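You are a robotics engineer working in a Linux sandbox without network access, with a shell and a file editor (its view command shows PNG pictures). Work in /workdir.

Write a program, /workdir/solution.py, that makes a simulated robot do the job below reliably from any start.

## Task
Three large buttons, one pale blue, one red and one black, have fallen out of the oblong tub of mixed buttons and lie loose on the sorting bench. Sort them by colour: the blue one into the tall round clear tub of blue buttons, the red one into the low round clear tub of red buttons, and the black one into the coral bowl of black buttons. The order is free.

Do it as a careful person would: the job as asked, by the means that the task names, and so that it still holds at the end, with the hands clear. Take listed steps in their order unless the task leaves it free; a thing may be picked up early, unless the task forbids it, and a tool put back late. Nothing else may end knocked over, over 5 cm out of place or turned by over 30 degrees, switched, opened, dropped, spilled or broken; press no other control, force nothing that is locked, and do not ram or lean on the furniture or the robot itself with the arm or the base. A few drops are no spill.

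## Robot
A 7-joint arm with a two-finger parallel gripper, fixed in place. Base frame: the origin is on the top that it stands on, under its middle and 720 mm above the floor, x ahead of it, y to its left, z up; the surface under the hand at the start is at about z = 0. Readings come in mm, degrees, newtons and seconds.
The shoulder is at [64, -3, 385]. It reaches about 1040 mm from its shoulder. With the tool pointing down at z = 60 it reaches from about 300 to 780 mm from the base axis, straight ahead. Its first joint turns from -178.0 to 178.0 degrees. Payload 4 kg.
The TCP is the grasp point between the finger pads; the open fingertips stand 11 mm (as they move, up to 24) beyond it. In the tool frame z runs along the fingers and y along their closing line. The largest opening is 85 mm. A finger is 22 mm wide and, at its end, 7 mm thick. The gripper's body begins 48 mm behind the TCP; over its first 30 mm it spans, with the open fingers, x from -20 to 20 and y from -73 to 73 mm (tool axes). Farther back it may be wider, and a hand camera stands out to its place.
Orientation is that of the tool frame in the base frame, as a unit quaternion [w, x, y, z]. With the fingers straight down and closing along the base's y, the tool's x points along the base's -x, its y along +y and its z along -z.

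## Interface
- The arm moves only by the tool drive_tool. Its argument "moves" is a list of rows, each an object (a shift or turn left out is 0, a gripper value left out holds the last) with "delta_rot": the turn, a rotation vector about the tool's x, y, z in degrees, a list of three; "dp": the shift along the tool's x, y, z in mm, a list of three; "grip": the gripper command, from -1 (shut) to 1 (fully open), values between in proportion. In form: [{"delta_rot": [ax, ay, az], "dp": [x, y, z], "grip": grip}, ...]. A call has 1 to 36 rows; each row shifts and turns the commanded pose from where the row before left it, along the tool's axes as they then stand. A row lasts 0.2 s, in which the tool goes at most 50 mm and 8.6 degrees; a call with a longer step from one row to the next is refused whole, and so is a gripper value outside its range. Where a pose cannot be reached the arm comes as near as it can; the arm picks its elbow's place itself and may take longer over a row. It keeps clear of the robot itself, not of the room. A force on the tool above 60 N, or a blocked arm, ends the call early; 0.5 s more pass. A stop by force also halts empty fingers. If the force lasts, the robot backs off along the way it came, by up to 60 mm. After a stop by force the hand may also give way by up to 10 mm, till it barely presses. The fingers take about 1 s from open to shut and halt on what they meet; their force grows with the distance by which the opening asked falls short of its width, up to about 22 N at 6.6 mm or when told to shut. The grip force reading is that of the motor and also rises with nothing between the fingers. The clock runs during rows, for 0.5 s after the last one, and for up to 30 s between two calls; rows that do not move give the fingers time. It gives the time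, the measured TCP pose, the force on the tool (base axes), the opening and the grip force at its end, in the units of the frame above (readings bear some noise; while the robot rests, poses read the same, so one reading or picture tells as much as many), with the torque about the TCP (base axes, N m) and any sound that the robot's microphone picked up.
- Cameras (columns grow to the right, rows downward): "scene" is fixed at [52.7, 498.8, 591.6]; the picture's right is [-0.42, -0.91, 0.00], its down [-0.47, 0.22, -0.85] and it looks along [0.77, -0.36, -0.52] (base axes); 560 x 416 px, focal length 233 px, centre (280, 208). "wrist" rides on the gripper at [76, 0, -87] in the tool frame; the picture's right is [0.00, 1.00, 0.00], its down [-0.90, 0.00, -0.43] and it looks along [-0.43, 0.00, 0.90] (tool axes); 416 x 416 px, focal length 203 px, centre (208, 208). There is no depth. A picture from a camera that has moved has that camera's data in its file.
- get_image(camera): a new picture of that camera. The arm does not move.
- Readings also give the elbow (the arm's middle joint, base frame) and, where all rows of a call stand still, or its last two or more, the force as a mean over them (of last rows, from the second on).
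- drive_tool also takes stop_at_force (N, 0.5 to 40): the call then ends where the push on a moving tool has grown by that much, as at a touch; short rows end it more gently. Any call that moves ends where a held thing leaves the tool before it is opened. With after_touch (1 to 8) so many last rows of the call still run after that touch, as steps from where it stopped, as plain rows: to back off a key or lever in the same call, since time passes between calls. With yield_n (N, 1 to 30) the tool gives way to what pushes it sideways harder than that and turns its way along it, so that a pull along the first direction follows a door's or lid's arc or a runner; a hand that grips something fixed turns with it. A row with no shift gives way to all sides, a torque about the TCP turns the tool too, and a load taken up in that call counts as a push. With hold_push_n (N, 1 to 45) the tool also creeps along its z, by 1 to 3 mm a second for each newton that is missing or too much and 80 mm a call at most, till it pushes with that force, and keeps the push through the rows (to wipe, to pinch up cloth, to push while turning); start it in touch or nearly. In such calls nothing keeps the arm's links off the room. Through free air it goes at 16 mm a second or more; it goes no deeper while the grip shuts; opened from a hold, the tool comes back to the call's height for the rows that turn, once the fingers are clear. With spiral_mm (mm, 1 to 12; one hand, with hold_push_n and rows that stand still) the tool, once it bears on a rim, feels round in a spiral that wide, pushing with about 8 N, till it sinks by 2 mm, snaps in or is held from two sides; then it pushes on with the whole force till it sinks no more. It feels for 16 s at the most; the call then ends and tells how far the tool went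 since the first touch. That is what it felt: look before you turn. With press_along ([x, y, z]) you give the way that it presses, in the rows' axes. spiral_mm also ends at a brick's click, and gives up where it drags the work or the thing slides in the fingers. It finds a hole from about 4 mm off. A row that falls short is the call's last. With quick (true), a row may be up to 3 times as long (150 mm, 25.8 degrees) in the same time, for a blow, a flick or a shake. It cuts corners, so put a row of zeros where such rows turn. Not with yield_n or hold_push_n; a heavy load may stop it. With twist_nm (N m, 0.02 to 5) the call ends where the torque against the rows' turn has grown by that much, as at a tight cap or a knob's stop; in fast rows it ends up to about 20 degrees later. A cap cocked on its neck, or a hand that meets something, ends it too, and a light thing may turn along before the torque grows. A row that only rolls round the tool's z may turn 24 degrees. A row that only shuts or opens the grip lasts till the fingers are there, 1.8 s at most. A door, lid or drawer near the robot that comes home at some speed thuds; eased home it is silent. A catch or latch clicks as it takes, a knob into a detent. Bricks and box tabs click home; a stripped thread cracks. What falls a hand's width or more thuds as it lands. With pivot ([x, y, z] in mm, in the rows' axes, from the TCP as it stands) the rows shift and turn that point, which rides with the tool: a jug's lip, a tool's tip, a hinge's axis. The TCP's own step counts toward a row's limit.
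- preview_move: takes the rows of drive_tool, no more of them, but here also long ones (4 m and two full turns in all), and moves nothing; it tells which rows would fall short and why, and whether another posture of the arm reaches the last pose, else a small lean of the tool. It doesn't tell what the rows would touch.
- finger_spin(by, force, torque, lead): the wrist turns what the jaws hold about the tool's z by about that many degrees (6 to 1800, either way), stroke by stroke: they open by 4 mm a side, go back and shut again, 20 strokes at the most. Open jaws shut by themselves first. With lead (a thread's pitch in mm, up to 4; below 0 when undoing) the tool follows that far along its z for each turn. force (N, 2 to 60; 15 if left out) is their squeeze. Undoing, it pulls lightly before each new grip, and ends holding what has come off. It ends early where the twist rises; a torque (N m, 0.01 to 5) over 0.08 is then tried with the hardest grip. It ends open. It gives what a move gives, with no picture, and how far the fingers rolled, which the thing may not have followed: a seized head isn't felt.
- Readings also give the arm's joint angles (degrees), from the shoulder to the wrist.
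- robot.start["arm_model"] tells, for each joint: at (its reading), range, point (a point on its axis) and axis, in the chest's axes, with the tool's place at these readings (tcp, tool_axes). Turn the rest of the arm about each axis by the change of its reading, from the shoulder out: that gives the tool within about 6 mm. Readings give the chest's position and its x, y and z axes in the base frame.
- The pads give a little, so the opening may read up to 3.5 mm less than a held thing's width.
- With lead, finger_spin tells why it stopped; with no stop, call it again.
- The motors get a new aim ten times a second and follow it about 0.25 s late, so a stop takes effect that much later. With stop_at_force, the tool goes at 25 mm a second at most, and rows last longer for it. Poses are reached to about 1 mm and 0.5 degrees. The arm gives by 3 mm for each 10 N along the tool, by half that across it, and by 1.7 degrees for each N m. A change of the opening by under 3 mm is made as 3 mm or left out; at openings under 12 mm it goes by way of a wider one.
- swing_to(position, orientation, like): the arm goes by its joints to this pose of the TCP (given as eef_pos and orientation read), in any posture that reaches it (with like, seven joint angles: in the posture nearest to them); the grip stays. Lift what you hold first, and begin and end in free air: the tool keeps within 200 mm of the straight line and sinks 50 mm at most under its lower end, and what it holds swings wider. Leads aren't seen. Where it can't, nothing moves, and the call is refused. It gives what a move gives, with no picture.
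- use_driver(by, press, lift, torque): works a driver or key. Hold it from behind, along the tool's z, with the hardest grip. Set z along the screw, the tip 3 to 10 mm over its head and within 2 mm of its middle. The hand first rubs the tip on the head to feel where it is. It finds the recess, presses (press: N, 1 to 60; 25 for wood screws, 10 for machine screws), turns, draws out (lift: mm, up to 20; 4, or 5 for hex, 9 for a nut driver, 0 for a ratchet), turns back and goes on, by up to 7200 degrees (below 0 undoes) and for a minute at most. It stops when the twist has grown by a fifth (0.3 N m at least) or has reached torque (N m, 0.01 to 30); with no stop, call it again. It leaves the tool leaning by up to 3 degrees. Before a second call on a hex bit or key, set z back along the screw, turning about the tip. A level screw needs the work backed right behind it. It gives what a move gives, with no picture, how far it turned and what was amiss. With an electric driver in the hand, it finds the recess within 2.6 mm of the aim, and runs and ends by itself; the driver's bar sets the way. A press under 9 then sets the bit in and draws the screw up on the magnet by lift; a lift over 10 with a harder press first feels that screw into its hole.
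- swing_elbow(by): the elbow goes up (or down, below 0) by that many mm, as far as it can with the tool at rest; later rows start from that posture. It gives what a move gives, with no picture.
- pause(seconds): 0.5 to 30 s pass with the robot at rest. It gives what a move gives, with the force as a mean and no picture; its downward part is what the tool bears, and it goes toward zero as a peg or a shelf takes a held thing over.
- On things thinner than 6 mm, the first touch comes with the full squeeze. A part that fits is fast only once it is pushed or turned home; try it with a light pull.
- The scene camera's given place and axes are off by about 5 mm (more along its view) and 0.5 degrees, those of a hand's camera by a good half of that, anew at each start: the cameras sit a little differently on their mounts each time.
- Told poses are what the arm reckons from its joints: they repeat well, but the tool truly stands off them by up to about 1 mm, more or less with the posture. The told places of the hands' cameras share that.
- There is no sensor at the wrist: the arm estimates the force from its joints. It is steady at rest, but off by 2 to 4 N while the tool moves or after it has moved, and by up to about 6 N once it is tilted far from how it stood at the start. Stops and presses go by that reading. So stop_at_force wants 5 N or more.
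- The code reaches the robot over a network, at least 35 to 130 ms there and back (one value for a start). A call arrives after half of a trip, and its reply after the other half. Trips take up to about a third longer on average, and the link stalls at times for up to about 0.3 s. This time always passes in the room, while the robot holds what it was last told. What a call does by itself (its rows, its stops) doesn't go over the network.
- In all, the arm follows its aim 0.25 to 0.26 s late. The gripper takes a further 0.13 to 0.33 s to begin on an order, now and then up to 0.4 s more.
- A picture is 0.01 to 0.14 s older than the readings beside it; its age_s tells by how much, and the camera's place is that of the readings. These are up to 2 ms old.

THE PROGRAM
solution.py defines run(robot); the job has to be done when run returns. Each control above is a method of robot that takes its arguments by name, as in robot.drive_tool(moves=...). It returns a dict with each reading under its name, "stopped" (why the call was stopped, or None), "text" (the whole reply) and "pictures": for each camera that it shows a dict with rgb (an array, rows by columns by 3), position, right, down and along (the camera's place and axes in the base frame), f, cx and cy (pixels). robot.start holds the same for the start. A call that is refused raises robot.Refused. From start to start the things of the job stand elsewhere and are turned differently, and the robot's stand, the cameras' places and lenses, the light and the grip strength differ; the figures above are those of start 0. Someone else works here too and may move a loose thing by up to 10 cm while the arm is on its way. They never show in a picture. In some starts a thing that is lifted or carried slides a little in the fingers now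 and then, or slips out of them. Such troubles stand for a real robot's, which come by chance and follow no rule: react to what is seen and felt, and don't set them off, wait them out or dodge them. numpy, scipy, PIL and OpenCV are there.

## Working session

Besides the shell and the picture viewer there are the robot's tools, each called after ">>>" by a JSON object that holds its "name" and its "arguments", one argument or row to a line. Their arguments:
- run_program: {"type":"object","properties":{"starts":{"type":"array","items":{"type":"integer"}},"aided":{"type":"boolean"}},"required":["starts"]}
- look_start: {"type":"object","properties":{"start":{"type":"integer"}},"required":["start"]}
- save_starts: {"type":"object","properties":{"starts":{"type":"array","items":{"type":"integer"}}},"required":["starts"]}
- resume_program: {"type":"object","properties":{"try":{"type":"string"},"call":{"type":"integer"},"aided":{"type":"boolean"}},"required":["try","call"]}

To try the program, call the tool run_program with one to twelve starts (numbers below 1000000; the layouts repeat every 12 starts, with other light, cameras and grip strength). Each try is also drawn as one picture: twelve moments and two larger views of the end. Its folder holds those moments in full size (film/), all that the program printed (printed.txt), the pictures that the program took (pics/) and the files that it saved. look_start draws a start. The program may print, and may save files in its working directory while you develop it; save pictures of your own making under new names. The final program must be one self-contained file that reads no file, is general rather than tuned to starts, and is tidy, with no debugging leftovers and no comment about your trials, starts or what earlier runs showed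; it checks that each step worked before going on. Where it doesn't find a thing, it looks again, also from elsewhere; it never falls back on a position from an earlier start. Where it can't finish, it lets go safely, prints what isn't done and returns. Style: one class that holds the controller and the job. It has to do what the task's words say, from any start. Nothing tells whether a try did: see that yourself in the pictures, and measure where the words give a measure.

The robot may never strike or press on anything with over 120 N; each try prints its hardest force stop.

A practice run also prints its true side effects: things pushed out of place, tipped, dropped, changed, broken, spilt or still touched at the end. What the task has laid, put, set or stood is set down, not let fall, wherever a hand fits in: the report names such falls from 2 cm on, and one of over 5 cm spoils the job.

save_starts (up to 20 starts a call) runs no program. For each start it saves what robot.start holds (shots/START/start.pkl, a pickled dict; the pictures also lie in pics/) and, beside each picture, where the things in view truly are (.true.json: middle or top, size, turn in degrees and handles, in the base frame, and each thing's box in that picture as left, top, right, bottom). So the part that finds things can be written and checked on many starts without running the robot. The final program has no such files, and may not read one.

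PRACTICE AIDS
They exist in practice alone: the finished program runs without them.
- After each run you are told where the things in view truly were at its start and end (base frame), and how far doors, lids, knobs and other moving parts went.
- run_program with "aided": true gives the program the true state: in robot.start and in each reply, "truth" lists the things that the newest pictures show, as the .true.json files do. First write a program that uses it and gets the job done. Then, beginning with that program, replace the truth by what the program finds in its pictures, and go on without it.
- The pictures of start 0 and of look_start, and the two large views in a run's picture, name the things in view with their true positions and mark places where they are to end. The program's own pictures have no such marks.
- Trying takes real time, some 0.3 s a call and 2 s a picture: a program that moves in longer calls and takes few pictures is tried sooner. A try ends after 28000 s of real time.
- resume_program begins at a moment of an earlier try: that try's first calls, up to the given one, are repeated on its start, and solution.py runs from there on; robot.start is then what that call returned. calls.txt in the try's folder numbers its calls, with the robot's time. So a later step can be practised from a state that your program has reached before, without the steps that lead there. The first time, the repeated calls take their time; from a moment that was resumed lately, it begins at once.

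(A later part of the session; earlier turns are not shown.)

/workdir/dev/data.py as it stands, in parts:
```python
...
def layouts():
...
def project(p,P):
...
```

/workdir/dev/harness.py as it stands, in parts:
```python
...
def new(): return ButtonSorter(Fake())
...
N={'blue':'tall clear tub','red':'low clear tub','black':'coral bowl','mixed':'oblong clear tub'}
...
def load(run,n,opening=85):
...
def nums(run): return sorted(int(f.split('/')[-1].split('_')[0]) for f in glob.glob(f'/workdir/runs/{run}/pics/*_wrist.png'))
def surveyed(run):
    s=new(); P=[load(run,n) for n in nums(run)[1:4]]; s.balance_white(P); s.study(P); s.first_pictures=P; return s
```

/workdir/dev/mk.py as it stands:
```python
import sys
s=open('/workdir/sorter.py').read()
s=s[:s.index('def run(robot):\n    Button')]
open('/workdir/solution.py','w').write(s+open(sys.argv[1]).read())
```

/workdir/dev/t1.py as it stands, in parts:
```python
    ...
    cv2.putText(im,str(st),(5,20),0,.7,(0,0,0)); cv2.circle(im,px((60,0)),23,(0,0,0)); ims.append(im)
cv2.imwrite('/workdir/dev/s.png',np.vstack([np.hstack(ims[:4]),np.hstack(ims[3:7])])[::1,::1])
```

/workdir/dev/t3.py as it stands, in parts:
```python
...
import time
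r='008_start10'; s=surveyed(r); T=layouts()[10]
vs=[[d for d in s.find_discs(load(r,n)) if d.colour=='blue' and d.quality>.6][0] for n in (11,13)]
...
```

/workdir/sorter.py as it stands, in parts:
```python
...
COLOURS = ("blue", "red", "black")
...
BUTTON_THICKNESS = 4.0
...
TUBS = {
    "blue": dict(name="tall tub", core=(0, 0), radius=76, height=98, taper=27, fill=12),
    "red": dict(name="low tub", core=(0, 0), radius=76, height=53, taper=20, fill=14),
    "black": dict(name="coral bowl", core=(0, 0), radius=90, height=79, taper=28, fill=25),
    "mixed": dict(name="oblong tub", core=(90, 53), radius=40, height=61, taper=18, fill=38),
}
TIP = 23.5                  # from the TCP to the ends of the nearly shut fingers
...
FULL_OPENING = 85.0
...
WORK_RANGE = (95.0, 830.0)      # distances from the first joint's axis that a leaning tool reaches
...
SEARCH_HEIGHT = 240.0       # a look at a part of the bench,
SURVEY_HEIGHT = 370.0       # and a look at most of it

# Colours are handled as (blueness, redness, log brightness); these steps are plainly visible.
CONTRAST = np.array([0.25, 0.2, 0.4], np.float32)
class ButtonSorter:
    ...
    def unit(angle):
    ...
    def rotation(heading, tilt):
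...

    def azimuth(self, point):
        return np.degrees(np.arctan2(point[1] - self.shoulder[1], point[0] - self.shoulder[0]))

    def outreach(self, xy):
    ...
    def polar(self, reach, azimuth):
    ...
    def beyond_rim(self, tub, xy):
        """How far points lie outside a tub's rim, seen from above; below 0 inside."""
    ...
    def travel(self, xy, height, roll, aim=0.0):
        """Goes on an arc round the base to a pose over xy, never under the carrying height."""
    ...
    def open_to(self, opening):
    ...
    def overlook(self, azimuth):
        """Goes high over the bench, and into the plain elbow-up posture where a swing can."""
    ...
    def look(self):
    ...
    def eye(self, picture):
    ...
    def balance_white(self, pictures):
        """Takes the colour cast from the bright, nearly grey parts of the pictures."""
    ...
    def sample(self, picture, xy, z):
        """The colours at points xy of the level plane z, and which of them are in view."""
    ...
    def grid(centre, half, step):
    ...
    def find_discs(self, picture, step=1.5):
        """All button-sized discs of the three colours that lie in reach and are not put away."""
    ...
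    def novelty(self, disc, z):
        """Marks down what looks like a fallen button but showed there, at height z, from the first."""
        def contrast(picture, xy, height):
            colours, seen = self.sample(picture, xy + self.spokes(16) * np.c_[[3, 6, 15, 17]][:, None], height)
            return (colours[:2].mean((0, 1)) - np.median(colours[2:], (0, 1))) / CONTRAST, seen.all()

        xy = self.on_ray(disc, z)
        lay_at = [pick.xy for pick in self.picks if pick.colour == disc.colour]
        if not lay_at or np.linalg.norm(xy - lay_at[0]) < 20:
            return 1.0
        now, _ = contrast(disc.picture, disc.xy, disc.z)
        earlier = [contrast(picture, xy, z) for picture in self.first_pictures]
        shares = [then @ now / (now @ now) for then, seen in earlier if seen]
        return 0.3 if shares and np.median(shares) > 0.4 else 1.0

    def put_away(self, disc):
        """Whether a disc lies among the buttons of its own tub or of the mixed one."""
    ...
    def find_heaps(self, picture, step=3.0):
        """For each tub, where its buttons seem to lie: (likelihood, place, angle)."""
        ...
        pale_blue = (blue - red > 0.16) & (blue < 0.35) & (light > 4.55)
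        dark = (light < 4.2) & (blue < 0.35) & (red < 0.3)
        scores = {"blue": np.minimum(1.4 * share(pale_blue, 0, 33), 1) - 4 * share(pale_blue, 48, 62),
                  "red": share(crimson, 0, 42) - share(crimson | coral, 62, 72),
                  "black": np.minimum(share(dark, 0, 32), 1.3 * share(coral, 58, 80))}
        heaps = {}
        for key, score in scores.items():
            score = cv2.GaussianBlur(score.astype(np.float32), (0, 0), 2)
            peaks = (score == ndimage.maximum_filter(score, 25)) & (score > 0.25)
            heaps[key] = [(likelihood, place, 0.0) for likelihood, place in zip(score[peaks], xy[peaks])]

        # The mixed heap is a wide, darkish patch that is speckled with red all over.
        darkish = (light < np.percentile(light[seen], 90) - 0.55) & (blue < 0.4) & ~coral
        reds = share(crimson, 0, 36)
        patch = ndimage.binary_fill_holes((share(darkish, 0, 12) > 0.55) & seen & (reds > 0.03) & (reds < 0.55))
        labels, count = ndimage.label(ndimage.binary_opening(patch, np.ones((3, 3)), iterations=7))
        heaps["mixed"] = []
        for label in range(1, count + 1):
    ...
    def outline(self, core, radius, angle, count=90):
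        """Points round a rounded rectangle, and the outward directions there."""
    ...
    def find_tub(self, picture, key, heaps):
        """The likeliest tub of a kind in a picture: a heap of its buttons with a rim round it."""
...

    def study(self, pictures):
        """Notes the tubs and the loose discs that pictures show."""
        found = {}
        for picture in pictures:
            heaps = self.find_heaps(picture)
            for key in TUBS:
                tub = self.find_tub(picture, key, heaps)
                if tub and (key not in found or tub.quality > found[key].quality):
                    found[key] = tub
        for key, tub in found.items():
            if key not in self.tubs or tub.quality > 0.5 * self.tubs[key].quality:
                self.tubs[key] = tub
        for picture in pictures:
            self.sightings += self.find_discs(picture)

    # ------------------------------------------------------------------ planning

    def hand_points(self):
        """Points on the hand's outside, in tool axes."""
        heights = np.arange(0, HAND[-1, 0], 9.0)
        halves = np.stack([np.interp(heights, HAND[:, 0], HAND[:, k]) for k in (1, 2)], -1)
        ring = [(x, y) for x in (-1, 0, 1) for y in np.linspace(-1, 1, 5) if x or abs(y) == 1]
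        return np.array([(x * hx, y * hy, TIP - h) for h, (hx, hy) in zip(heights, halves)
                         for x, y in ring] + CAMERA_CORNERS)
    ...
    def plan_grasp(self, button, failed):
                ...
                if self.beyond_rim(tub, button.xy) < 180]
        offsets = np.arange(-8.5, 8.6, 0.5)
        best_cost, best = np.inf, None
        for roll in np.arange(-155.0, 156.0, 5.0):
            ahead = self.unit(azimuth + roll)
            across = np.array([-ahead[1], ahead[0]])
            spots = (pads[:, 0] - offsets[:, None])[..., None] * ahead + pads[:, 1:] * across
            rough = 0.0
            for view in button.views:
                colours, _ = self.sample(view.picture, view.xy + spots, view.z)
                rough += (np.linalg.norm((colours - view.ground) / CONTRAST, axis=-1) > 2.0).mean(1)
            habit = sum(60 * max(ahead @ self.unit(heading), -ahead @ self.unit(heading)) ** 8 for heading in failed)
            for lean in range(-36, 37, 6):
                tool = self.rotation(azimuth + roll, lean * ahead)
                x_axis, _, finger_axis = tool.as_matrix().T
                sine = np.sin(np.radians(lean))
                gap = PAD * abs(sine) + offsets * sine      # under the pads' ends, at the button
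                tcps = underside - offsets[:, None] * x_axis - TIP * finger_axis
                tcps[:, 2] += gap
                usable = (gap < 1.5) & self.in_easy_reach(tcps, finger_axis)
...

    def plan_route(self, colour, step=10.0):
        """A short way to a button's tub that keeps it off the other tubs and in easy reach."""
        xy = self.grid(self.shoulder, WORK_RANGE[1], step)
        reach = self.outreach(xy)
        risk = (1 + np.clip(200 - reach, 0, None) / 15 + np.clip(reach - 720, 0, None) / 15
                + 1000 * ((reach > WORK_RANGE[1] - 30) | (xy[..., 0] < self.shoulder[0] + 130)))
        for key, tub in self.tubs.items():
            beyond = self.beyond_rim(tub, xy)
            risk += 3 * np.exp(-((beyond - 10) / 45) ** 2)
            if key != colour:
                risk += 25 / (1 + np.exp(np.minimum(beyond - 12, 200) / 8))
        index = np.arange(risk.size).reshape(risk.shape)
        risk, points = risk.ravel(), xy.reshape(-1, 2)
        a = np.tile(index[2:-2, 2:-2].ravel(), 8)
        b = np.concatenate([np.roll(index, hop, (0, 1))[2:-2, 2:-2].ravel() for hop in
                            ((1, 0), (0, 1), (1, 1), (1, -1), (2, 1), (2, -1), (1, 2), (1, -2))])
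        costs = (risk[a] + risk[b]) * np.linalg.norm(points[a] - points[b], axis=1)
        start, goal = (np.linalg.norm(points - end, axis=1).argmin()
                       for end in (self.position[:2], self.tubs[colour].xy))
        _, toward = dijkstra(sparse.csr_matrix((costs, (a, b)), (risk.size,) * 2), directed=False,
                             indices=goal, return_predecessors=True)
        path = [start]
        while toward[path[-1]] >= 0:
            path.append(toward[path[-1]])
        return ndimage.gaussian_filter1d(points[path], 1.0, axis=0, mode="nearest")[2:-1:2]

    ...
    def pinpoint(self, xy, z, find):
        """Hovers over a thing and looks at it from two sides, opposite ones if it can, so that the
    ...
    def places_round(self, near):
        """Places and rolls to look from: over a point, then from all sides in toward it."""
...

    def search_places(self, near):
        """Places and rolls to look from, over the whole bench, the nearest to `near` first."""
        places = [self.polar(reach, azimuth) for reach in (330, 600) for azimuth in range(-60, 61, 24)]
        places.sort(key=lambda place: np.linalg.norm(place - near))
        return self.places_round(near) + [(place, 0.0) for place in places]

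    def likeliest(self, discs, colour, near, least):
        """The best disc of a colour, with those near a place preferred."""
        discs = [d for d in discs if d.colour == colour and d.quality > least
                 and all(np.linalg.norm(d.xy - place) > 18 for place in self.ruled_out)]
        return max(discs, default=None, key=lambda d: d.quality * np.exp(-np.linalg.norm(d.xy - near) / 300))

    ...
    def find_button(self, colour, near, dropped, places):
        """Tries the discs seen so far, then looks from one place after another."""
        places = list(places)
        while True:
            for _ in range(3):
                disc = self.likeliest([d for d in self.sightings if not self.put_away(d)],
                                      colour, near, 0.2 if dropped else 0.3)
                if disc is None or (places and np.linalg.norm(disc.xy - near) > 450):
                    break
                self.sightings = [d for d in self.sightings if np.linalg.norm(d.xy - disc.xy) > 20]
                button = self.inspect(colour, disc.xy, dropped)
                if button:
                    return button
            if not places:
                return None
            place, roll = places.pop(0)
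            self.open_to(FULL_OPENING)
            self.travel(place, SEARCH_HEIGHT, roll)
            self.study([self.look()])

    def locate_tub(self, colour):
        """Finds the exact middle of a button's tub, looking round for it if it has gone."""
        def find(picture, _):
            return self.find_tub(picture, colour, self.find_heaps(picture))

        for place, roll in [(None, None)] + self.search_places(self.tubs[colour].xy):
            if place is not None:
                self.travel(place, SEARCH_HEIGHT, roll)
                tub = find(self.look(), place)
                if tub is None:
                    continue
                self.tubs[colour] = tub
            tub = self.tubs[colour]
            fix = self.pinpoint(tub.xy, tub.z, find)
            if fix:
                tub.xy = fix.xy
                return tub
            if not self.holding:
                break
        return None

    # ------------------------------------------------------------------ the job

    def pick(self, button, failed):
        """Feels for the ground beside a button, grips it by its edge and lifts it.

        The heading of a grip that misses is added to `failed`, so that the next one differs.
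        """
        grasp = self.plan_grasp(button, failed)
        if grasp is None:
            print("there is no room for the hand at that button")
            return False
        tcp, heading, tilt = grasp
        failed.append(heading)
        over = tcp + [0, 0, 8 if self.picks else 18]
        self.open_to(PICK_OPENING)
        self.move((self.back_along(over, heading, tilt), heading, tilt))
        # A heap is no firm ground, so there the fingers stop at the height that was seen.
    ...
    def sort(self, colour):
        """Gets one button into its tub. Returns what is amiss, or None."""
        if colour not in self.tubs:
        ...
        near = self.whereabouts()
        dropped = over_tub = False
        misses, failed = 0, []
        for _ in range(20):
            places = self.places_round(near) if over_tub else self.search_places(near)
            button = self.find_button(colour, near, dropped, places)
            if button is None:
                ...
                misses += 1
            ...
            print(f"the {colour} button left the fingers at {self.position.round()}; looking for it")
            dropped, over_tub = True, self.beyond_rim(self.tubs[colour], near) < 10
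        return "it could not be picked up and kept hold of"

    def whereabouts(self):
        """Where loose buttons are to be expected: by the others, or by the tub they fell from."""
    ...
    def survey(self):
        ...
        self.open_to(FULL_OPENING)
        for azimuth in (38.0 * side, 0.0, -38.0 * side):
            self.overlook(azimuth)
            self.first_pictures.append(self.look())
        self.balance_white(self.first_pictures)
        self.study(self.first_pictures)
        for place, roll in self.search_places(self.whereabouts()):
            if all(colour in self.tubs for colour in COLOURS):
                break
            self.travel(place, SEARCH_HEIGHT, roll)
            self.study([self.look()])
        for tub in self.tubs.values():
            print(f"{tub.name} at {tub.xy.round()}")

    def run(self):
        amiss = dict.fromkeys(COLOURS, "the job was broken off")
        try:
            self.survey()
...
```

```bash
cd /workdir; cat > dev/ed.py <<'E'
s=open('/workdir/sorter.py').read()
def rep(a,b,n=1):
    global s
    assert s.count(a)==n,(a,s.count(a)); s=s.replace(a,b)
def between(a,b,new):
    global s
    assert s.count(a)==1,(a,s.count(a))
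    i=s.index(a); j=s.index(b,i); s=s[:i]+new+s[j:]
def save(): open('/workdir/sorter.py','w').write(s)
E
cd dev; python3 - <<'E'
from ed import *
rep('(score > 0.25)\n            heaps','(score > 0.45)\n            heaps')
between('    def study(self','    # ------------------------------------------------------------------ planning','''    def note_tubs(self, picture):
        """Keeps for each tub the clearest and closest view, unless it has since been moved."""
        heaps = self.find_heaps(picture)
        for key in TUBS:
            tub, known = self.find_tub(picture, key, heaps), self.tubs.get(key)
            if tub is None:
                continue
            tub.trust = tub.quality / np.linalg.norm(np.append(tub.xy, tub.z) - picture["position"])
            if (known is None or tub.trust > known.trust
                    or (tub.quality > 0.08 and np.linalg.norm(tub.xy - known.xy) > 35)):
                self.tubs[key] = tub

    def study(self):
        """Takes a picture and notes the tubs and the loose discs in it."""
        picture = self.look()
        self.note_tubs(picture)
        self.sightings += self.find_discs(picture)

''')
between('    def search_places(self','    def likeliest(self','''    def bench_places(self, near):
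        """Places and rolls to look from, over the whole bench, the nearest to `near` first."""
        places = [self.polar(reach, azimuth) for reach in (330, 600) for azimuth in range(-60, 61, 24)]
        return [(place, 0.0) for place in sorted(places, key=lambda place: np.linalg.norm(place - near))]

''')
between('    def likeliest(self','    def locate_tub(self','''    def likeliest(self, discs, colour, near, radius, least):
        """The best disc of a colour within a radius of a place, the nearer ones preferred."""
        discs = [d for d in discs if d.colour == colour and d.quality > least
                 and np.linalg.norm(d.xy - near) < radius
                 and all(np.linalg.norm(d.xy - place) > 18 for place in self.ruled_out)]
        return max(discs, default=None, key=lambda d: d.quality * np.exp(-np.linalg.norm(d.xy - near) / 300))

    def inspect(self, colour, xy, least):
        """The button at or near xy, if a close look bears it out."""
        def find(picture, expected):
            discs = self.find_discs(picture)
            return (self.likeliest(discs, colour, expected, 25, least / 2)
                    or self.likeliest(discs, colour, expected, 160, CLEAR))

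        button = self.pinpoint(xy, self.level + BUTTON_THICKNESS, find)
        if button is None:
            return None
        # One that has dropped may have landed on something.
        plausible = -8 < button.z - self.level < (36 if self.picked_up(colour) else 18)
        if not self.picks:      # until the first touch, the heights seen are only rough
            plausible = abs(button.z - self.level) < 35
            button.z = self.level + BUTTON_THICKNESS
            button.xy = np.mean([view.xy for view in button.views], 0)
        button.colour = colour
        button.quality = np.mean([view.quality * self.novelty(view, button.z) for view in button.views])
        print(f"{colour} disc at {np.append(button.xy, button.z).round(1)}, quality {button.quality:.2f}")
        if not plausible or button.quality <= DOUBTFUL:
            self.ruled_out.append(button.xy)
        elif button.quality <= least:
            self.sightings.append(SimpleNamespace(**{**vars(button.views[0]), "quality": button.quality}))
        else:
            return button
        return None

    def find_button(self, colour, near, everywhere):
        """Looks round a place and then, if asked, over the whole bench; clear discs come first."""
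        stages = [(self.places_round(near), 250 if self.picked_up(colour) else 500, CLEAR), ([], 200, DOUBTFUL)]
        if everywhere:
            stages += [(self.bench_places(near), np.inf, CLEAR), ([], np.inf, DOUBTFUL)]
        for places, radius, least in stages:
            for place, roll in [(None, None)] + places:
                if place is not None:
                    self.open_to(FULL_OPENING)
                    self.travel(place, SEARCH_HEIGHT, roll)
                    self.study()
                for _ in range(4):
                    disc = self.likeliest([d for d in self.sightings if not self.put_away(d)],
                                          colour, near, radius, least)
                    if disc is None:
                        break
                    self.sightings = [d for d in self.sightings if np.linalg.norm(d.xy - disc.xy) > 20]
                    button = self.inspect(colour, disc.xy, least)
                    if button:
                        return button
        return None

''')
between('    def locate_tub(self','    # ------------------------------------------------------------------ the job','''    def locate_tub(self, colour):
        """Finds the exact middle of a button's tub, looking round for it if it has gone."""
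        def find(picture, expected):
            heaps = [heap for heap in self.find_heaps(picture)[colour] if np.linalg.norm(heap[1] - expected) < 150]
            return self.find_tub(picture, colour, {colour: heaps})

        near = self.tubs[colour].xy
        for place, roll in [(None, None)] + self.places_round(near) + self.bench_places(near):
            if place is not None:
                self.tubs[colour].trust = 0.0
                self.travel(place, SEARCH_HEIGHT, roll)
                self.note_tubs(self.look())
            if not self.holding:
                break
            tub = self.tubs[colour]
            fix = self.pinpoint(tub.xy, tub.z, find) if tub.trust else None
            if fix:
                tub.xy, tub.trust = fix.xy, np.inf
                return tub
        return None

''')
rep('''# Colours are handled''','''CLEAR, DOUBTFUL = 0.55, 0.28    # how well a disc must rate as a button, at first and at the least

# Colours are handled''')
rep('''    def azimuth(self, point):''','''    def picked_up(self, colour):
        return [pick for pick in self.picks if pick.colour == colour]

    def azimuth(self, point):''')
rep('''        lay_at = [pick.xy for pick in self.picks if pick.colour == disc.colour]
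        if not lay_at or np.linalg.norm(xy - lay_at[0]) < 20:''','''        picks = self.picked_up(disc.colour)
        if not picks or np.linalg.norm(xy - picks[0].xy) < 20:''')
rep('        dropped = over_tub = False\n        misses, failed = 0, []','        over_tub, misses, failed = False, 0, []')
rep('''            places = self.places_round(near) if over_tub else self.search_places(near)
            button = self.find_button(colour, near, dropped, places)''','''            button = self.find_button(colour, near, everywhere=not over_tub)''')
rep('dropped, over_tub = True, self.beyond_rim','over_tub = self.beyond_rim')
rep('''        self.study([self.look()])
        tub = self.tubs[colour]''','''        self.study()
        tub = self.tubs[colour]''')
between('        for azimuth in (38.0 * side, 0.0','        for tub in self.tubs.values():\n            print','''        for azimuth in (38.0 * side, 0.0, -38.0 * side):
            self.overlook(azimuth)
            self.first_pictures.append(self.look())
        for azimuth in (-35.0 * side, 35.0 * side):
            self.travel(self.polar(330.0, azimuth), SURVEY_HEIGHT - 40, 0.0)
            self.first_pictures.append(self.look())
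        self.balance_white(self.first_pictures)
        for picture in self.first_pictures:
            self.note_tubs(picture)
        self.sightings = [disc for picture in self.first_pictures for disc in self.find_discs(picture)]
        for place, roll in self.bench_places(self.whereabouts()):
            if len(self.tubs) == len(TUBS):
                break
            self.travel(place, SEARCH_HEIGHT, roll)
            self.study()
''')
rep('''        grasp = self.plan_grasp(button, failed)
''','''        for view in button.views:
            self.note_tubs(view.picture)
        grasp = self.plan_grasp(button, failed)
''')
save()
E
cat > x3.py <<'E'
class X(ButtonSorter):
    """Fault injection: lets go at random points of the carry."""
    DROPS=3
    def __init__(s,r):
        super().__init__(r); s.rng=np.random.default_rng(int(abs(r.start['eef_pos'][0])*1000)+SEED+int(r.start['pictures']['wrist']['rgb'].sum())); s.n=dict.fromkeys(COLOURS,0)
    def truth(s,name):
        t=s.robot.get_image(camera='wrist')['truth']; t=t['things'] if isinstance(t,dict) else t
        return next((np.round(e['centre']).tolist() for e in t if e['name']==name),None)
    def drive(s,rows,**o):
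        c=getattr(s,'carrying',None)
        if c and s.n[c]<s.DROPS and len(rows)>3:
            s.carrying=None; s.n[c]+=1
            k=int(s.rng.uniform(0.15,1)*(len(rows)-2))
            rows=rows[:k]+[dict(rows[k],grip=-0.3)]+rows[k+1:k+3]
            super().drive(rows,**o); s.open_to(0)
            return False
        return super().drive(rows,**o)
    def carry(s,c):
        s.carrying=c; super().carry(c); s.carrying=None
    def plan_grasp(s,b,f):
        g=super().plan_grasp(b,f)
        if g is not None and (np.linalg.norm(g[2])>0 or len(f)):
            tip=g[0]+TIP*s.rotation(*g[1:]).apply([0,0,1])
            print('   grasp roll',round(g[1]-s.azimuth(b.xy)),'lean',round(g[2]@s.unit(g[1])),'off',round(np.linalg.norm(tip[:2]-b.xy),1),'rim',round(min(s.beyond_rim(t,b.xy) for t in s.tubs.values())),'true',s.truth(f'extra large {b.colour} button'),'t',round(s.reading['time_s']))
        return g
SEED=0
def run(robot): X(robot).run()
E
cd ..; python3 dev/mk.py dev/x3.py; python3 -m pyflakes solution.py 2>&1 | head
```

```text
python3.13: No module named pyflakes
```

>>> {"name": "run_program", "arguments": {
  "starts": [0,6,9],
  "aided": true
}}

```text
start 0: the program ran to its end; ended at 507 s after 257 calls; force stops 0; side effects: none; picture: runs/011_start0/film.png
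truly, at the start (base frame, mm): extra large blue button middle [537.0, 401.0, 2.0], turned -155.0 degrees; tall clear tub middle [607.0, 28.0, 53.0], turned -135.0 degrees; extra large red button middle [332.0, 233.0, 2.0], turned -135.0 degrees; low clear tub middle [510.0, -91.0, 30.0], turned -135.0 degrees; extra large black button middle [399.0, 228.0, 2.0], turned -37.0 degrees; coral bowl middle [391.0, -194.0, 43.0], turned -135.0 degrees
truly, at the end (base frame, mm): tall clear tub middle [607.0, 28.0, 53.0], turned -135.0 degrees; extra large red button middle [511.0, -92.0, 15.0], turned -86.0 degrees; low clear tub middle [510.0, -91.0, 30.0], turned -135.0 degrees; extra large black button middle [679.0, 182.0, 8.0], turned -74.0 degrees; coral bowl middle [391.0, -194.0, 43.0], turned -135.0 degrees; spiral notebook cover middle [752.0, -132.0, 11.0], turned to -0.0 degrees (shut 0.0, open 178.0); spiral notebook middle [752.0, -132.0, 7.0], turned -135.0 degrees; blue paper scrap middle [758.0, -48.0, 4.0], its own corners [[752.0, -51.0, 4.0], [757.0, -55.0, 4.0], [763.0, -45.0, 4.0], [758.0, -42.0, 4.0]], 100% lying open; brown roll tail middle [725.0, -214.0, 40.0], its own corners [[728.0, -248.0, 6.0], [701.0, -212.0, 50.0], [699.0, -202.0, 73.0], [719.0, -254.0, 29.0]], 20% lying open; lemon paper scrap middle [687.0, -182.0, 4.0], its own corners [[683.0, -173.0, 4.0], [677.0, -181.0, 4.0], [692.0, -192.0, 4.0], [698.0, -183.0, 4.0]], 100% lying open; green paper scrap middle [801.0, -82.0, 5.0], its own corners [[807.0, -71.0, 4.0], [788.0, -79.0, 4.0], [795.0, -94.0, 4.0], [813.0, -85.0, 4.0]], 100% lying open; small blue button middle [628.0, -3.0, 9.0], turned -61.0 degrees; small blue button middle [638.0, 8.0, 9.0], turned -134.0 degrees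; small blue button middle [646.0, 18.0, 12.0], turned -52.0 degrees; pale grey paper scrap middle [623.0, -174.0, 4.0], its own corners [[619.0, -165.0, 4.0], [615.0, -179.0, 4.0], [627.0, -182.0, 4.0], [631.0, -168.0, 4.0]], 100% lying open; small blue button middle [614.0, 0.0, 9.0], turned -70.0 degrees
truly, parts that move: spiral notebook cover turns from 0 (shut) to 178 (open) degrees: -0 at the start, -0 to -0 on the way, -0 at the end; small catalogue cover turns from 0 (shut) to 178 (open) degrees: -0 at the start, -0 to -0 on the way, -0 at the end
tall tub at [608.  31.]
low tub at [511. -91.]
oblong tub at [376.  31.]
coral bowl at [ 395. -195.]
blue disc at [536.7 400.8   4. ], quality 0.94
gripped on ground at 0.1, opening 19.2
the blue button left the fingers at [611.  91. 150.]; looking for it
blue disc at [610.4 125.7   8. ], quality 0.85
   grasp roll 55 lean -12 off 4.9 rim 23 true [610.0, 126.0, 6.0] t 91
the grip found no button (opening 0.0)
blue disc at [610.  120.9   7.3], quality 0.89
   grasp roll 100 lean -18 off 6.7 rim 19 true [610.0, 121.0, 6.0] t 119
gripped on ground at 4.7, opening 19.2
the blue button left the fingers at [610. 110. 151.]; looking for it
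blue disc at [600.1 157.4   8.2], quality 0.73
gripped on ground at 5.2, opening 20.0
the blue button left the fingers at [609.  50. 150.]; looking for it
red disc at [332.1 233.3   1.9], quality 0.91
gripped on ground at -0.1, opening 20.0
the red button left the fingers at [650. 200. 150.]; looking for it
red disc at [625.9 208.3  10.7], quality 0.91
gripped on ground at 5.2, opening 19.6
the red button left the fingers at [741. -84. 150.]; looking for it
red disc at [759.1 -49.7   6.9], quality 0.81
gripped on ground at 4.1, opening 19.6
the red button left the fingers at [ 704. -120.  150.]; looking for it
red disc at [ 725.5 -108.6   14. ], quality 0.77
gripped on ground at 11.0, opening 19.6
let go in the low tub at [509.7 -91.5  41.2]
black disc at [398.2 227.9   2.3], quality 0.93
gripped on ground at 0.0, opening 19.6
the black button left the fingers at [706. 171. 149.]; looking for it
black disc at [ 726.3 -146.7   11.9], quality 0.11
black disc at [ 726.1 -106.1   12.3], quality 0.12
black disc at [ 705.6 -106.5   12.2], quality 0.11
blue button: in the tall tub
red button: in the low tub
black button: NOT DONE, it was not found

start 6: the program ran to its end; ended at 455 s after 266 calls; force stops 0; side effects: none; picture: runs/011_start6/film.png
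truly, at the start (base frame, mm): extra large blue button middle [327.0, -333.0, -6.0], turned 101.0 degrees; tall clear tub middle [501.0, 59.0, 45.0], turned 0.0 degrees; extra large red button middle [541.0, -365.0, -6.0], turned 29.0 degrees; low clear tub middle [654.0, 74.0, 22.0], turned 0.0 degrees; extra large black button middle [445.0, -193.0, -2.0], turned -27.0 degrees; coral bowl middle [811.0, 64.0, 35.0], turned 0.0 degrees
truly, at the end (base frame, mm): extra large blue button middle [462.0, 32.0, 5.0], turned 147.0 degrees; tall clear tub middle [501.0, 59.0, 45.0], turned 0.0 degrees; low clear tub middle [653.0, 74.0, 22.0], turned 0.0 degrees; extra large black button middle [335.0, 73.0, -1.0], turned 15.0 degrees; coral bowl middle [811.0, 64.0, 35.0], turned 0.0 degrees; black ink brochure middle [336.0, 47.0, -3.0], its own corners [[251.0, -72.0, -4.0], [447.0, -48.0, -3.0], [421.0, 166.0, -3.0], [225.0, 142.0, -3.0]], 100% lying open; yellow paper strip middle [328.0, 18.0, -1.0], its own corners [[306.0, 26.0, -2.0], [347.0, 5.0, -1.0], [349.0, 10.0, -1.0], [309.0, 31.0, -3.0]], 100% lying open; size chart middle [315.0, 116.0, -4.0], its own corners [[208.0, -31.0, -4.0], [418.0, -34.0, -4.0], [423.0, 263.0, -4.0], [213.0, 266.0, -4.0]], 100% lying open; cream paper strip middle [296.0, 11.0, -3.0], its own corners [[285.0, -3.0, -3.0], [311.0, 22.0, -3.0], [308.0, 25.0, -3.0], [282.0, 0.0, -3.0]], 100% lying open; purple rubber band middle [321.0, -13.0, -2.0], its own corners [[324.0, -26.0, -1.0], [335.0, -13.0, -1.0], [323.0, 2.0, -2.0], [308.0, -17.0, -2.0]], 100% lying open; red rubber band middle [267.0, 6.0, -3.0], its own corners [[257.0, -4.0, -3.0], [280.0, 0.0, -3.0], [273.0, 19.0, -3.0], [257.0, 16.0, -3.0]], 100% lying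 open; light blue swatch middle [318.0, 200.0, 12.0], its own corners [[306.0, 133.0, 12.0], [376.0, 165.0, 14.0], [329.0, 267.0, 13.0], [259.0, 235.0, 12.0]], 100% lying open; khaki swatch middle [317.0, 200.0, 10.0], its own corners [[305.0, 132.0, 10.0], [376.0, 165.0, 11.0], [329.0, 267.0, 11.0], [258.0, 235.0, 10.0]], 100% lying open; small blue button middle [457.0, 55.0, 4.0], turned 40.0 degrees; brown swatch middle [318.0, 200.0, 8.0], its own corners [[307.0, 133.0, 8.0], [376.0, 165.0, 9.0], [329.0, 267.0, 9.0], [260.0, 236.0, 8.0]], 100% lying open; small blue button middle [457.0, 81.0, 1.0], turned 56.0 degrees
truly, parts that move: spiral notebook cover turns from 0 (shut) to 178 (open) degrees: -0 at the start, -0 to -0 on the way, -0 at the end
low tub at [653.  74.]
oblong tub at [ 653. -105.]
tall tub at [500.  58.]
coral bowl at [801.  60.]
blue disc at [ 326.7 -332.2    4. ], quality 0.99
gripped on ground at -8.0, opening 20.0
the blue button left the fingers at [400. -90. 142.]; looking for it
blue disc at [ 374.1 -104.3   15.6], quality 0.97
gripped on ground at 12.1, opening 20.0
the blue button left the fingers at [430. -10. 142.]; looking for it
blue disc at [416.2 -22.6   1.8], quality 0.65
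gripped on ground at -2.6, opening 20.0
the blue button left the fingers at [464.  34. 141.]; looking for it
red disc at [ 540.8 -365.    -4.6], quality 0.96
gripped on ground at -7.9, opening 20.0
the red button left the fingers at [652.  89. 141.]; looking for it
black disc at [ 444.5 -192.3   -1.7], quality 0.96
gripped on ground at -4.1, opening 20.0
the black button left the fingers at [333. 104. 143.]; looking for it
black disc at [3.349e+02 7.360e+01 2.000e-01], quality 0.24
blue button: in the tall tub
red button: in the low tub
black button: NOT DONE, it was not found

start 9: the program ran to its end; ended at 338 s after 167 calls; force stops 0; side effects: none; picture: runs/011_start9/film.png
truly, at the start (base frame, mm): extra large blue button middle [531.0, 431.0, 2.0], turned -151.0 degrees; tall clear tub middle [677.0, 99.0, 53.0], turned -135.0 degrees; extra large red button middle [356.0, 383.0, 2.0], turned -79.0 degrees; low clear tub middle [581.0, -20.0, 30.0], turned -135.0 degrees; extra large black button middle [502.0, 305.0, 2.0], turned -78.0 degrees; coral bowl middle [462.0, -123.0, 43.0], turned -135.0 degrees
truly, at the end (base frame, mm): tall clear tub middle [677.0, 99.0, 53.0], turned -135.0 degrees; low clear tub middle [581.0, -20.0, 30.0], turned -135.0 degrees; extra large black button middle [454.0, -130.0, 28.0], turned 111.0 degrees; coral bowl middle [462.0, -123.0, 43.0], turned -135.0 degrees; letter backing sheet middle [520.0, -262.0, 5.0], its own corners [[574.0, -221.0, 5.0], [453.0, -253.0, 4.0], [466.0, -302.0, 4.0], [586.0, -270.0, 5.0]], 100% lying open; cut-out letter middle [584.0, -231.0, 6.0], its own corners [[594.0, -212.0, 7.0], [565.0, -219.0, 4.0], [573.0, -250.0, 4.0], [602.0, -243.0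, 7.0]], 100% lying open; small clear bag middle [620.0, -133.0, 7.0]; sticker backing scrap middle [639.0, -339.0, 5.0], its own corners [[640.0, -315.0, 4.0], [616.0, -347.0, 4.0], [637.0, -363.0, 4.0], [661.0, -331.0, 4.0]], 100% lying open; torn-off sticker strip middle [687.0, -276.0, 18.0], its own corners [[681.0, -267.0, 4.0], [767.0, -244.0, 4.0], [767.0, -244.0, 31.0], [681.0, -267.0, 31.0]], 15% lying open; white sticker roll middle [694.0, -218.0, 17.0], turned -135.0 degrees; yellow note middle [307.0, -290.0, 6.0], its own corners [[291.0, -254.0, 5.0], [271.0, -306.0, 8.0], [323.0, -326.0, 9.0], [343.0, -274.0, 7.0]], 100% lying open; black roll tail middle [739.0, -204.0, 40.0], its own corners [[731.0, -184.0, 50.0], [764.0, -192.0, 6.0], [761.0, -182.0, 28.0], [721.0, -187.0, 73.0]], 19% lying open; lilac paper scrap middle [650.0, -70.0, 4.0], its own corners [[654.0, -61.0, 4.0], [640.0, -69.0, 4.0], [646.0, -79.0, 4.0], [660.0, -71.0, 4.0]], 100% lying open; pale grey paper scrap middle [694.0, -103.0, 4.0], its own corners [[690.0, -95.0, 4.0], [686.0, -108.0, 4.0], [698.0, -111.0, 4.0], [701.0, -98.0, 4.0]], 100% lying open; black sticker roll middle [744.0, -192.0, 17.0], turned -135.0 degrees; pointed transfer offcut middle [266.0, -139.0, 4.0], its own corners [[262.0, -122.0, 4.0], [262.0, -122.0, 4.0], [265.0, -155.0, 4.0], [281.0, -143.0, 4.0]], 100% lying open
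truly, parts that move: spiral notebook cover turns from 0 (shut) to 178 (open) degrees: -0 at the start, -0 to -0 on the way, -0 at the end; small catalogue cover turns from 0 (shut) to 178 (open) degrees: -0 at the start, -0 to -0 on the way, -0 at the end
tall tub at [677.  98.]
low tub at [582. -20.]
coral bowl at [ 459. -125.]
oblong tub at [450. 100.]
blue disc at [531.7 429.7   4. ], quality 0.99
gripped on ground at 0.1, opening 19.6
the blue button left the fingers at [640. 301. 150.]; looking for it
blue disc at [626.6 342.   23.8], quality 0.92
gripped on ground at 20.0, opening 19.6
the blue button left the fingers at [678.  98. 151.]; looking for it
red disc at [355.9 381.6   3.7], quality 0.93
gripped on ground at 0.1, opening 19.6
the red button left the fingers at [ 499. -309.  150.]; looking for it
red disc at [ 471.1 -313.     8.1], quality 0.94
gripped on ground at 4.9, opening 20.0
the red button left the fingers at [ 580. -270.  149.]; looking for it
red disc at [ 564.5 -287.9    8. ], quality 0.86
gripped on ground at 4.7, opening 20.0
the red button left the fingers at [610. -55. 150.]; looking for it
red disc at [630.4 -91.4   7.5], quality 0.95
   grasp roll -50 lean -30 off 6.9 rim 6 true [630.0, -90.0, 6.0] t 211
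gripped on ground at 4.1, opening 19.2
the red button left the fingers at [580. -20.  65.]; looking for it
black disc at [501.8 304.7   4.6], quality 0.90
gripped on ground at 0.3, opening 20.0
the black button left the fingers at [ 461. -123.  148.]; looking for it
blue button: in the tall tub
red button: in the low tub
black button: in the coral bowl
```

```bash
cd /workdir/dev; cat > crop.py <<'E'
from harness import *
def crops(run,P,lo=0,hi=9999,half=45,maxn=8,maxd=400,op=85):
    out=[]
    for n in nums(run):
        if not lo<=n<=hi: continue
        p=load(run,n); u,v=project(p,np.array(P,float)); d=np.linalg.norm(p['position']-P)
        if 30<u<386 and 20<v<250 and d<maxd and (np.array(P)-p['position'])@p['along']>0:
            c=cv2.getRectSubPix(p['rgb'][...,::-1].astype(np.uint8),(2*half,2*half),(float(u),float(v))); c=cv2.resize(c,(180,180),interpolation=cv2.INTER_CUBIC)
            cv2.putText(c,str(n),(2,12),0,.4,(0,255,255)); out.append(c)
    out=out[:maxn]+[np.zeros((180,180,3),np.uint8)]*(maxn-len(out[:maxn])); return np.hstack(out)
def sheet(*rows): cv2.imwrite('/workdir/dev/s.png',np.vstack(rows))
E
python3 -c "
from crop import *
print(nums('011_start0')[-30:],nums('011_start6')[-30:])
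sheet(crops('011_start0',[679,182,10],lo=nums('011_start0')[-27],maxn=7),crops('011_start6',[335,73,1],lo=nums('011_start6')[-24],maxn=7),crops('011_start6',[490,50,5],lo=nums('011_start6')[-40],maxn=7,half=70))"
```

```text
[237, 239, 241, 243, 245, 247, 250, 252, 254, 256, 258, 260, 262, 265, 267, 269, 271, 273, 275, 277, 279, 281, 283, 286, 288, 290, 292, 294, 296, 298] [243, 245, 247, 249, 251, 254, 256, 258, 260, 262, 264, 266, 268, 270, 273, 275, 277, 279, 281, 283, 286, 288, 290, 292, 294, 296, 298, 300, 302, 305]
```

View /workdir/dev/s.png

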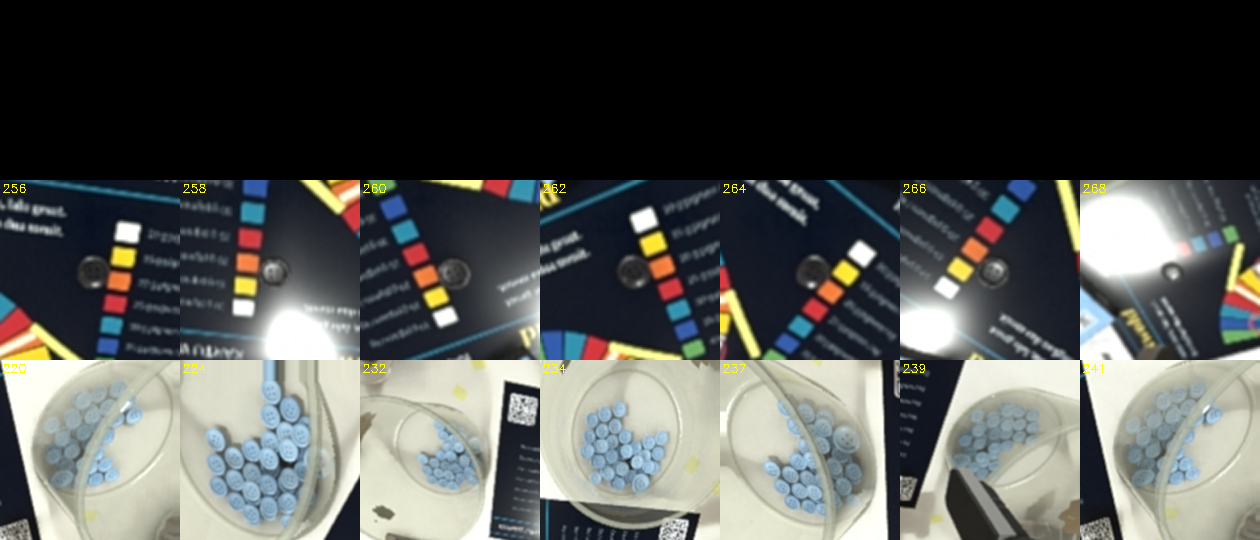

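```bash
cd /workdir/dev; cat > t5.py <<'E'
from harness import *
r='008_start10'; s=surveyed(r); T=layouts()[10]; s.mount_error=np.array([0.99,3.83,0.56])
ims=[]
for k,ns in (('blue',(95,97,52)),('red',(173,175,202)),('black',(325,313,144)),('mixed',(97,50,95))):
  for n in ns:
    p=load(r,n); c=np.array(T[N[k]]['centre'][:2],float); H=100 if k!='mixed' else 150; st=H/160
    xy=s.grid(c,H,st); ray=np.concatenate([xy,np.full(xy.shape[:-1]+(1,),4.)],-1)-s.eye(p); d=ray@p['along']
    u=(p['cx']+p['f']*(ray@p['right'])/d-.5).astype(np.float32); v=(p['cy']+p['f']*(ray@p['down'])/d-.5).astype(np.float32)
    im=cv2.remap(p['rgb'][...,::-1].astype(np.uint8),u,v,cv2.INTER_CUBIC)[:320,:320].copy()
    t=TUBS[k]
    for g,col in ((0,(0,255,0)),(10,(255,0,255))):
        for q in s.outline(t['core'],t['radius']-t['taper']+g,T[N[k]]['yaw'],48)[0]: cv2.circle(im,(int(round((q[1]+H)/st)),int(round((q[0]+H)/st))),1,col,-1)
    e=(s.eye(p)[:2]-c+H)/st; cv2.putText(im,f'{k} {n} eye {e[1]:.0f},{e[0]:.0f}',(2,12),0,.45,(0,255,255)); ims.append(im)
cv2.imwrite('s.png',np.hstack([np.vstack(ims[i*3:i*3+3]) for i in range(4)]))
E
python3 t5.py
```

```text
Traceback (most recent call last):
  File "/workdir/dev/t5.py", line 2, in <module>
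    r='008_start10'; s=surveyed(r); T=layouts()[10]; s.mount_error=np.array([0.99,3.83,0.56])
                       ~~~~~~~~^^^
  File "/workdir/dev/harness.py", line 19, in surveyed
    s=new(); P=[load(run,n) for n in nums(run)[1:4]]; s.balance_white(P); s.study(P); s.first_pictures=P; return s
                                                                          ~~~~~~~^^^
TypeError: ButtonSorter.study() takes 1 positional argument but 2 were given
```

View /workdir/dev/s.png

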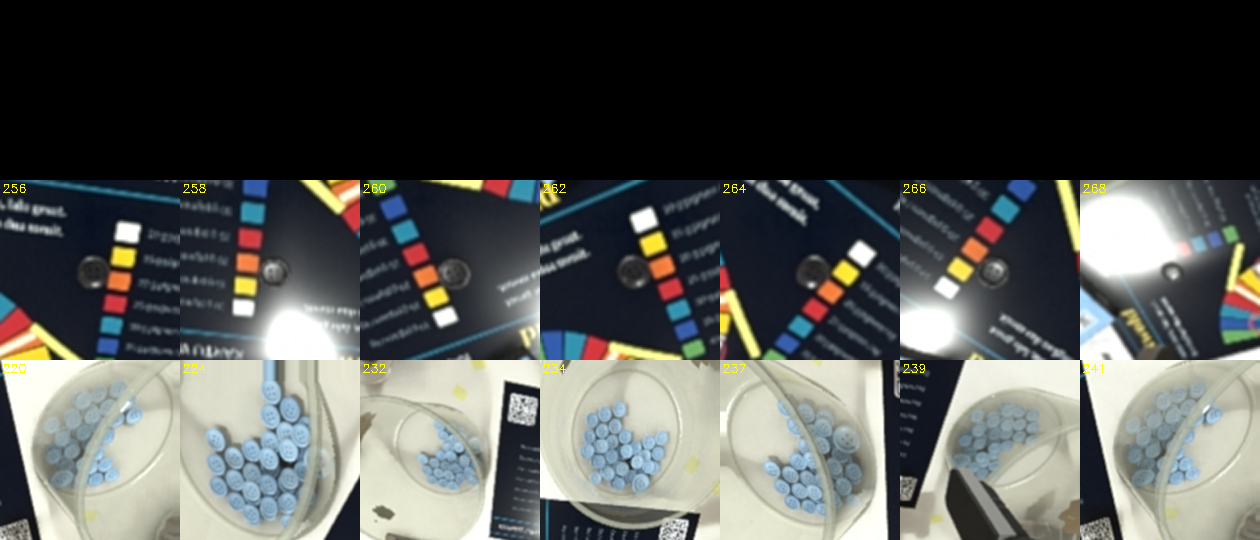

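```bash
cd /workdir/dev; python3 - <<'E'
s=open('harness.py').read()
s=s[:s.index('def surveyed')]+'''def surveyed(run):
    k=3 if int(run[:3])<11 else 5
    s=new(); P=[load(run,n) for n in nums(run)[1:1+k]]; s.balance_white(P); s.first_pictures=P
    for p in P: s.note_tubs(p)
    s.sightings=[d for p in P for d in s.find_discs(p)]
    return s
'''
open('harness.py','w').write(s)
E
python3 t5.py
```

```text
(no output)
```

View /workdir/dev/s.png

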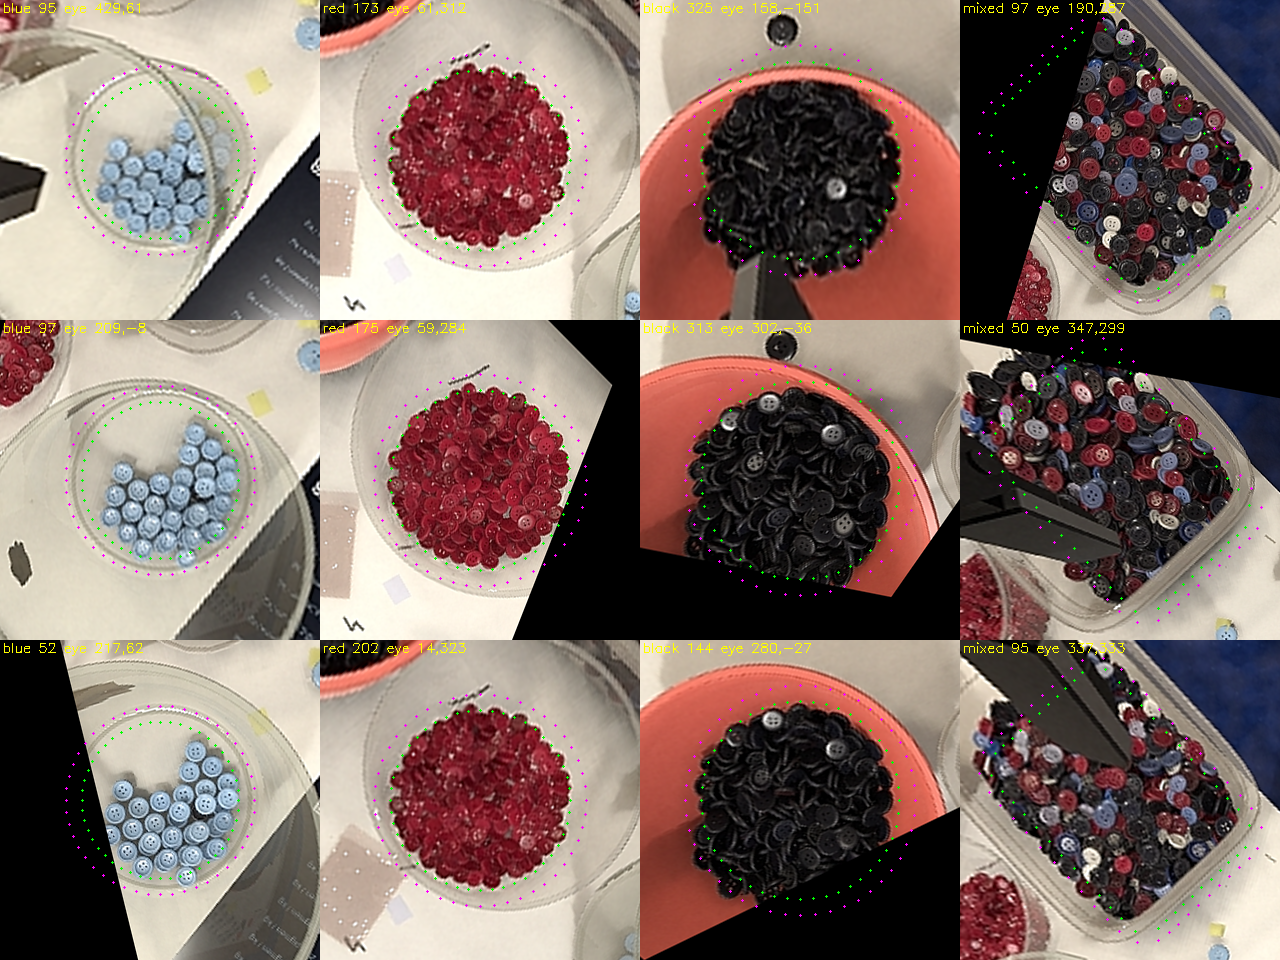

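```bash
cd /workdir/dev; python3 - <<'E'
from ed import *
rep('height=98, taper=27','height=98, taper=18'); rep('height=53, taper=20','height=53, taper=18')
rep('CLEAR, DOUBTFUL = 0.55, 0.28 ','CLEAR, DOUBTFUL = 0.55, 0.22 ')
between('    def plan_route(self','        index = np.arange','''    def hiding_ground(self, xy, colour):
        """Over a grid: the share of the ground nearby on which a button would be hard to make out."""
        hides = known = 0.0
        for picture in self.first_pictures:
            colours, seen = self.sample(picture, xy, self.level + BUTTON_THICKNESS)
            busy = np.linalg.norm((colours - cv2.medianBlur(colours, 5)) / CONTRAST, axis=-1) > 1.5
            dark = (colours[..., 2] < 4.3) & (colours[..., 0] < 0.55)
            hides = hides + seen * np.maximum(0.4 * busy, dark * (1.0 if colour == "black" else 0.1))
            known = known + seen
        return ndimage.gaussian_filter(hides / np.maximum(known, 1), 2.5)

    def plan_route(self, colour, step=10.0):
        """A short way to a button's tub, off the other tubs and over ground that is plain and in reach."""
        xy = self.grid(self.shoulder, WORK_RANGE[1], step)
        reach = self.outreach(xy)
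        risk = (1 + 15 * self.hiding_ground(xy, colour)
                + np.clip(170 - reach, 0, None) / 10 + np.clip(reach - 720, 0, None) / 15
                + 1000 * ((reach > WORK_RANGE[1] - 30) | (xy[..., 0] < self.shoulder[0] + 125)))
        for key, tub in self.tubs.items():
            beyond = self.beyond_rim(tub, xy)
            risk += 3 * np.exp(-((beyond - 10) / 40) ** 2)
            if key != colour:
                risk += 20 / (1 + np.exp(np.minimum(beyond - 10, 200) / 8))
''')
save()
E
cat > t6.py <<'E'
from harness import *
import sys
ims=[]
for r in sys.argv[1:]:
    s=surveyed(r); T=layouts()[int(r.split('start')[1])%12]
    xy=s.grid((500,0),500,2.5)[::-1,::-1]; im=np.zeros(xy.shape[:2]+(3,),np.uint8); best=np.full(xy.shape[:2],1e9)
    for p in s.first_pictures:
        c,seen=s.sample(p,xy,4); ray=np.concatenate([xy,np.full(xy.shape[:-1]+(1,),4.)],-1)-s.eye(p); d=ray@p['along']
        u=(p['cx']+p['f']*(ray@p['right'])/d-.5).astype(np.float32); v=(p['cy']+p['f']*(ray@p['down'])/d-.5).astype(np.float32)
        o=cv2.remap(p['rgb'][...,::-1].astype(np.uint8),u,v,1); dist=np.linalg.norm(ray[...,:2],axis=-1); m=seen&(dist<best); im[m]=o[m]; best[m]=dist[m]
    px=lambda p:(int((500-p[1])/2.5),int((1000-p[0])/2.5)); im=np.ascontiguousarray(im)
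    g=s.grid((500,0),500,10.)[::-1,::-1]; h=s.hiding_ground(g,'black'); hm=cv2.cvtColor(cv2.resize((255-255*h).astype(np.uint8),im.shape[:2]),cv2.COLOR_GRAY2BGR)
    for c,col in zip(COLOURS,[(255,200,0),(0,0,255),(0,200,0)]):
        b=np.array(T[f'extra large {c} button']['centre'],float); s.reading=dict(s.reading,eef_pos=b)
        rt=s.plan_route(c)
        for i in (im,hm): cv2.polylines(i,[np.array([px(p) for p in [b,*rt,s.tubs[c].xy]])],False,col,2)
    ims.append(np.vstack([im,hm]))
cv2.imwrite('s.png',np.hstack(ims))
E
python3 t6.py 011_start0 011_start6 011_start9
```

```text
(no output)
```

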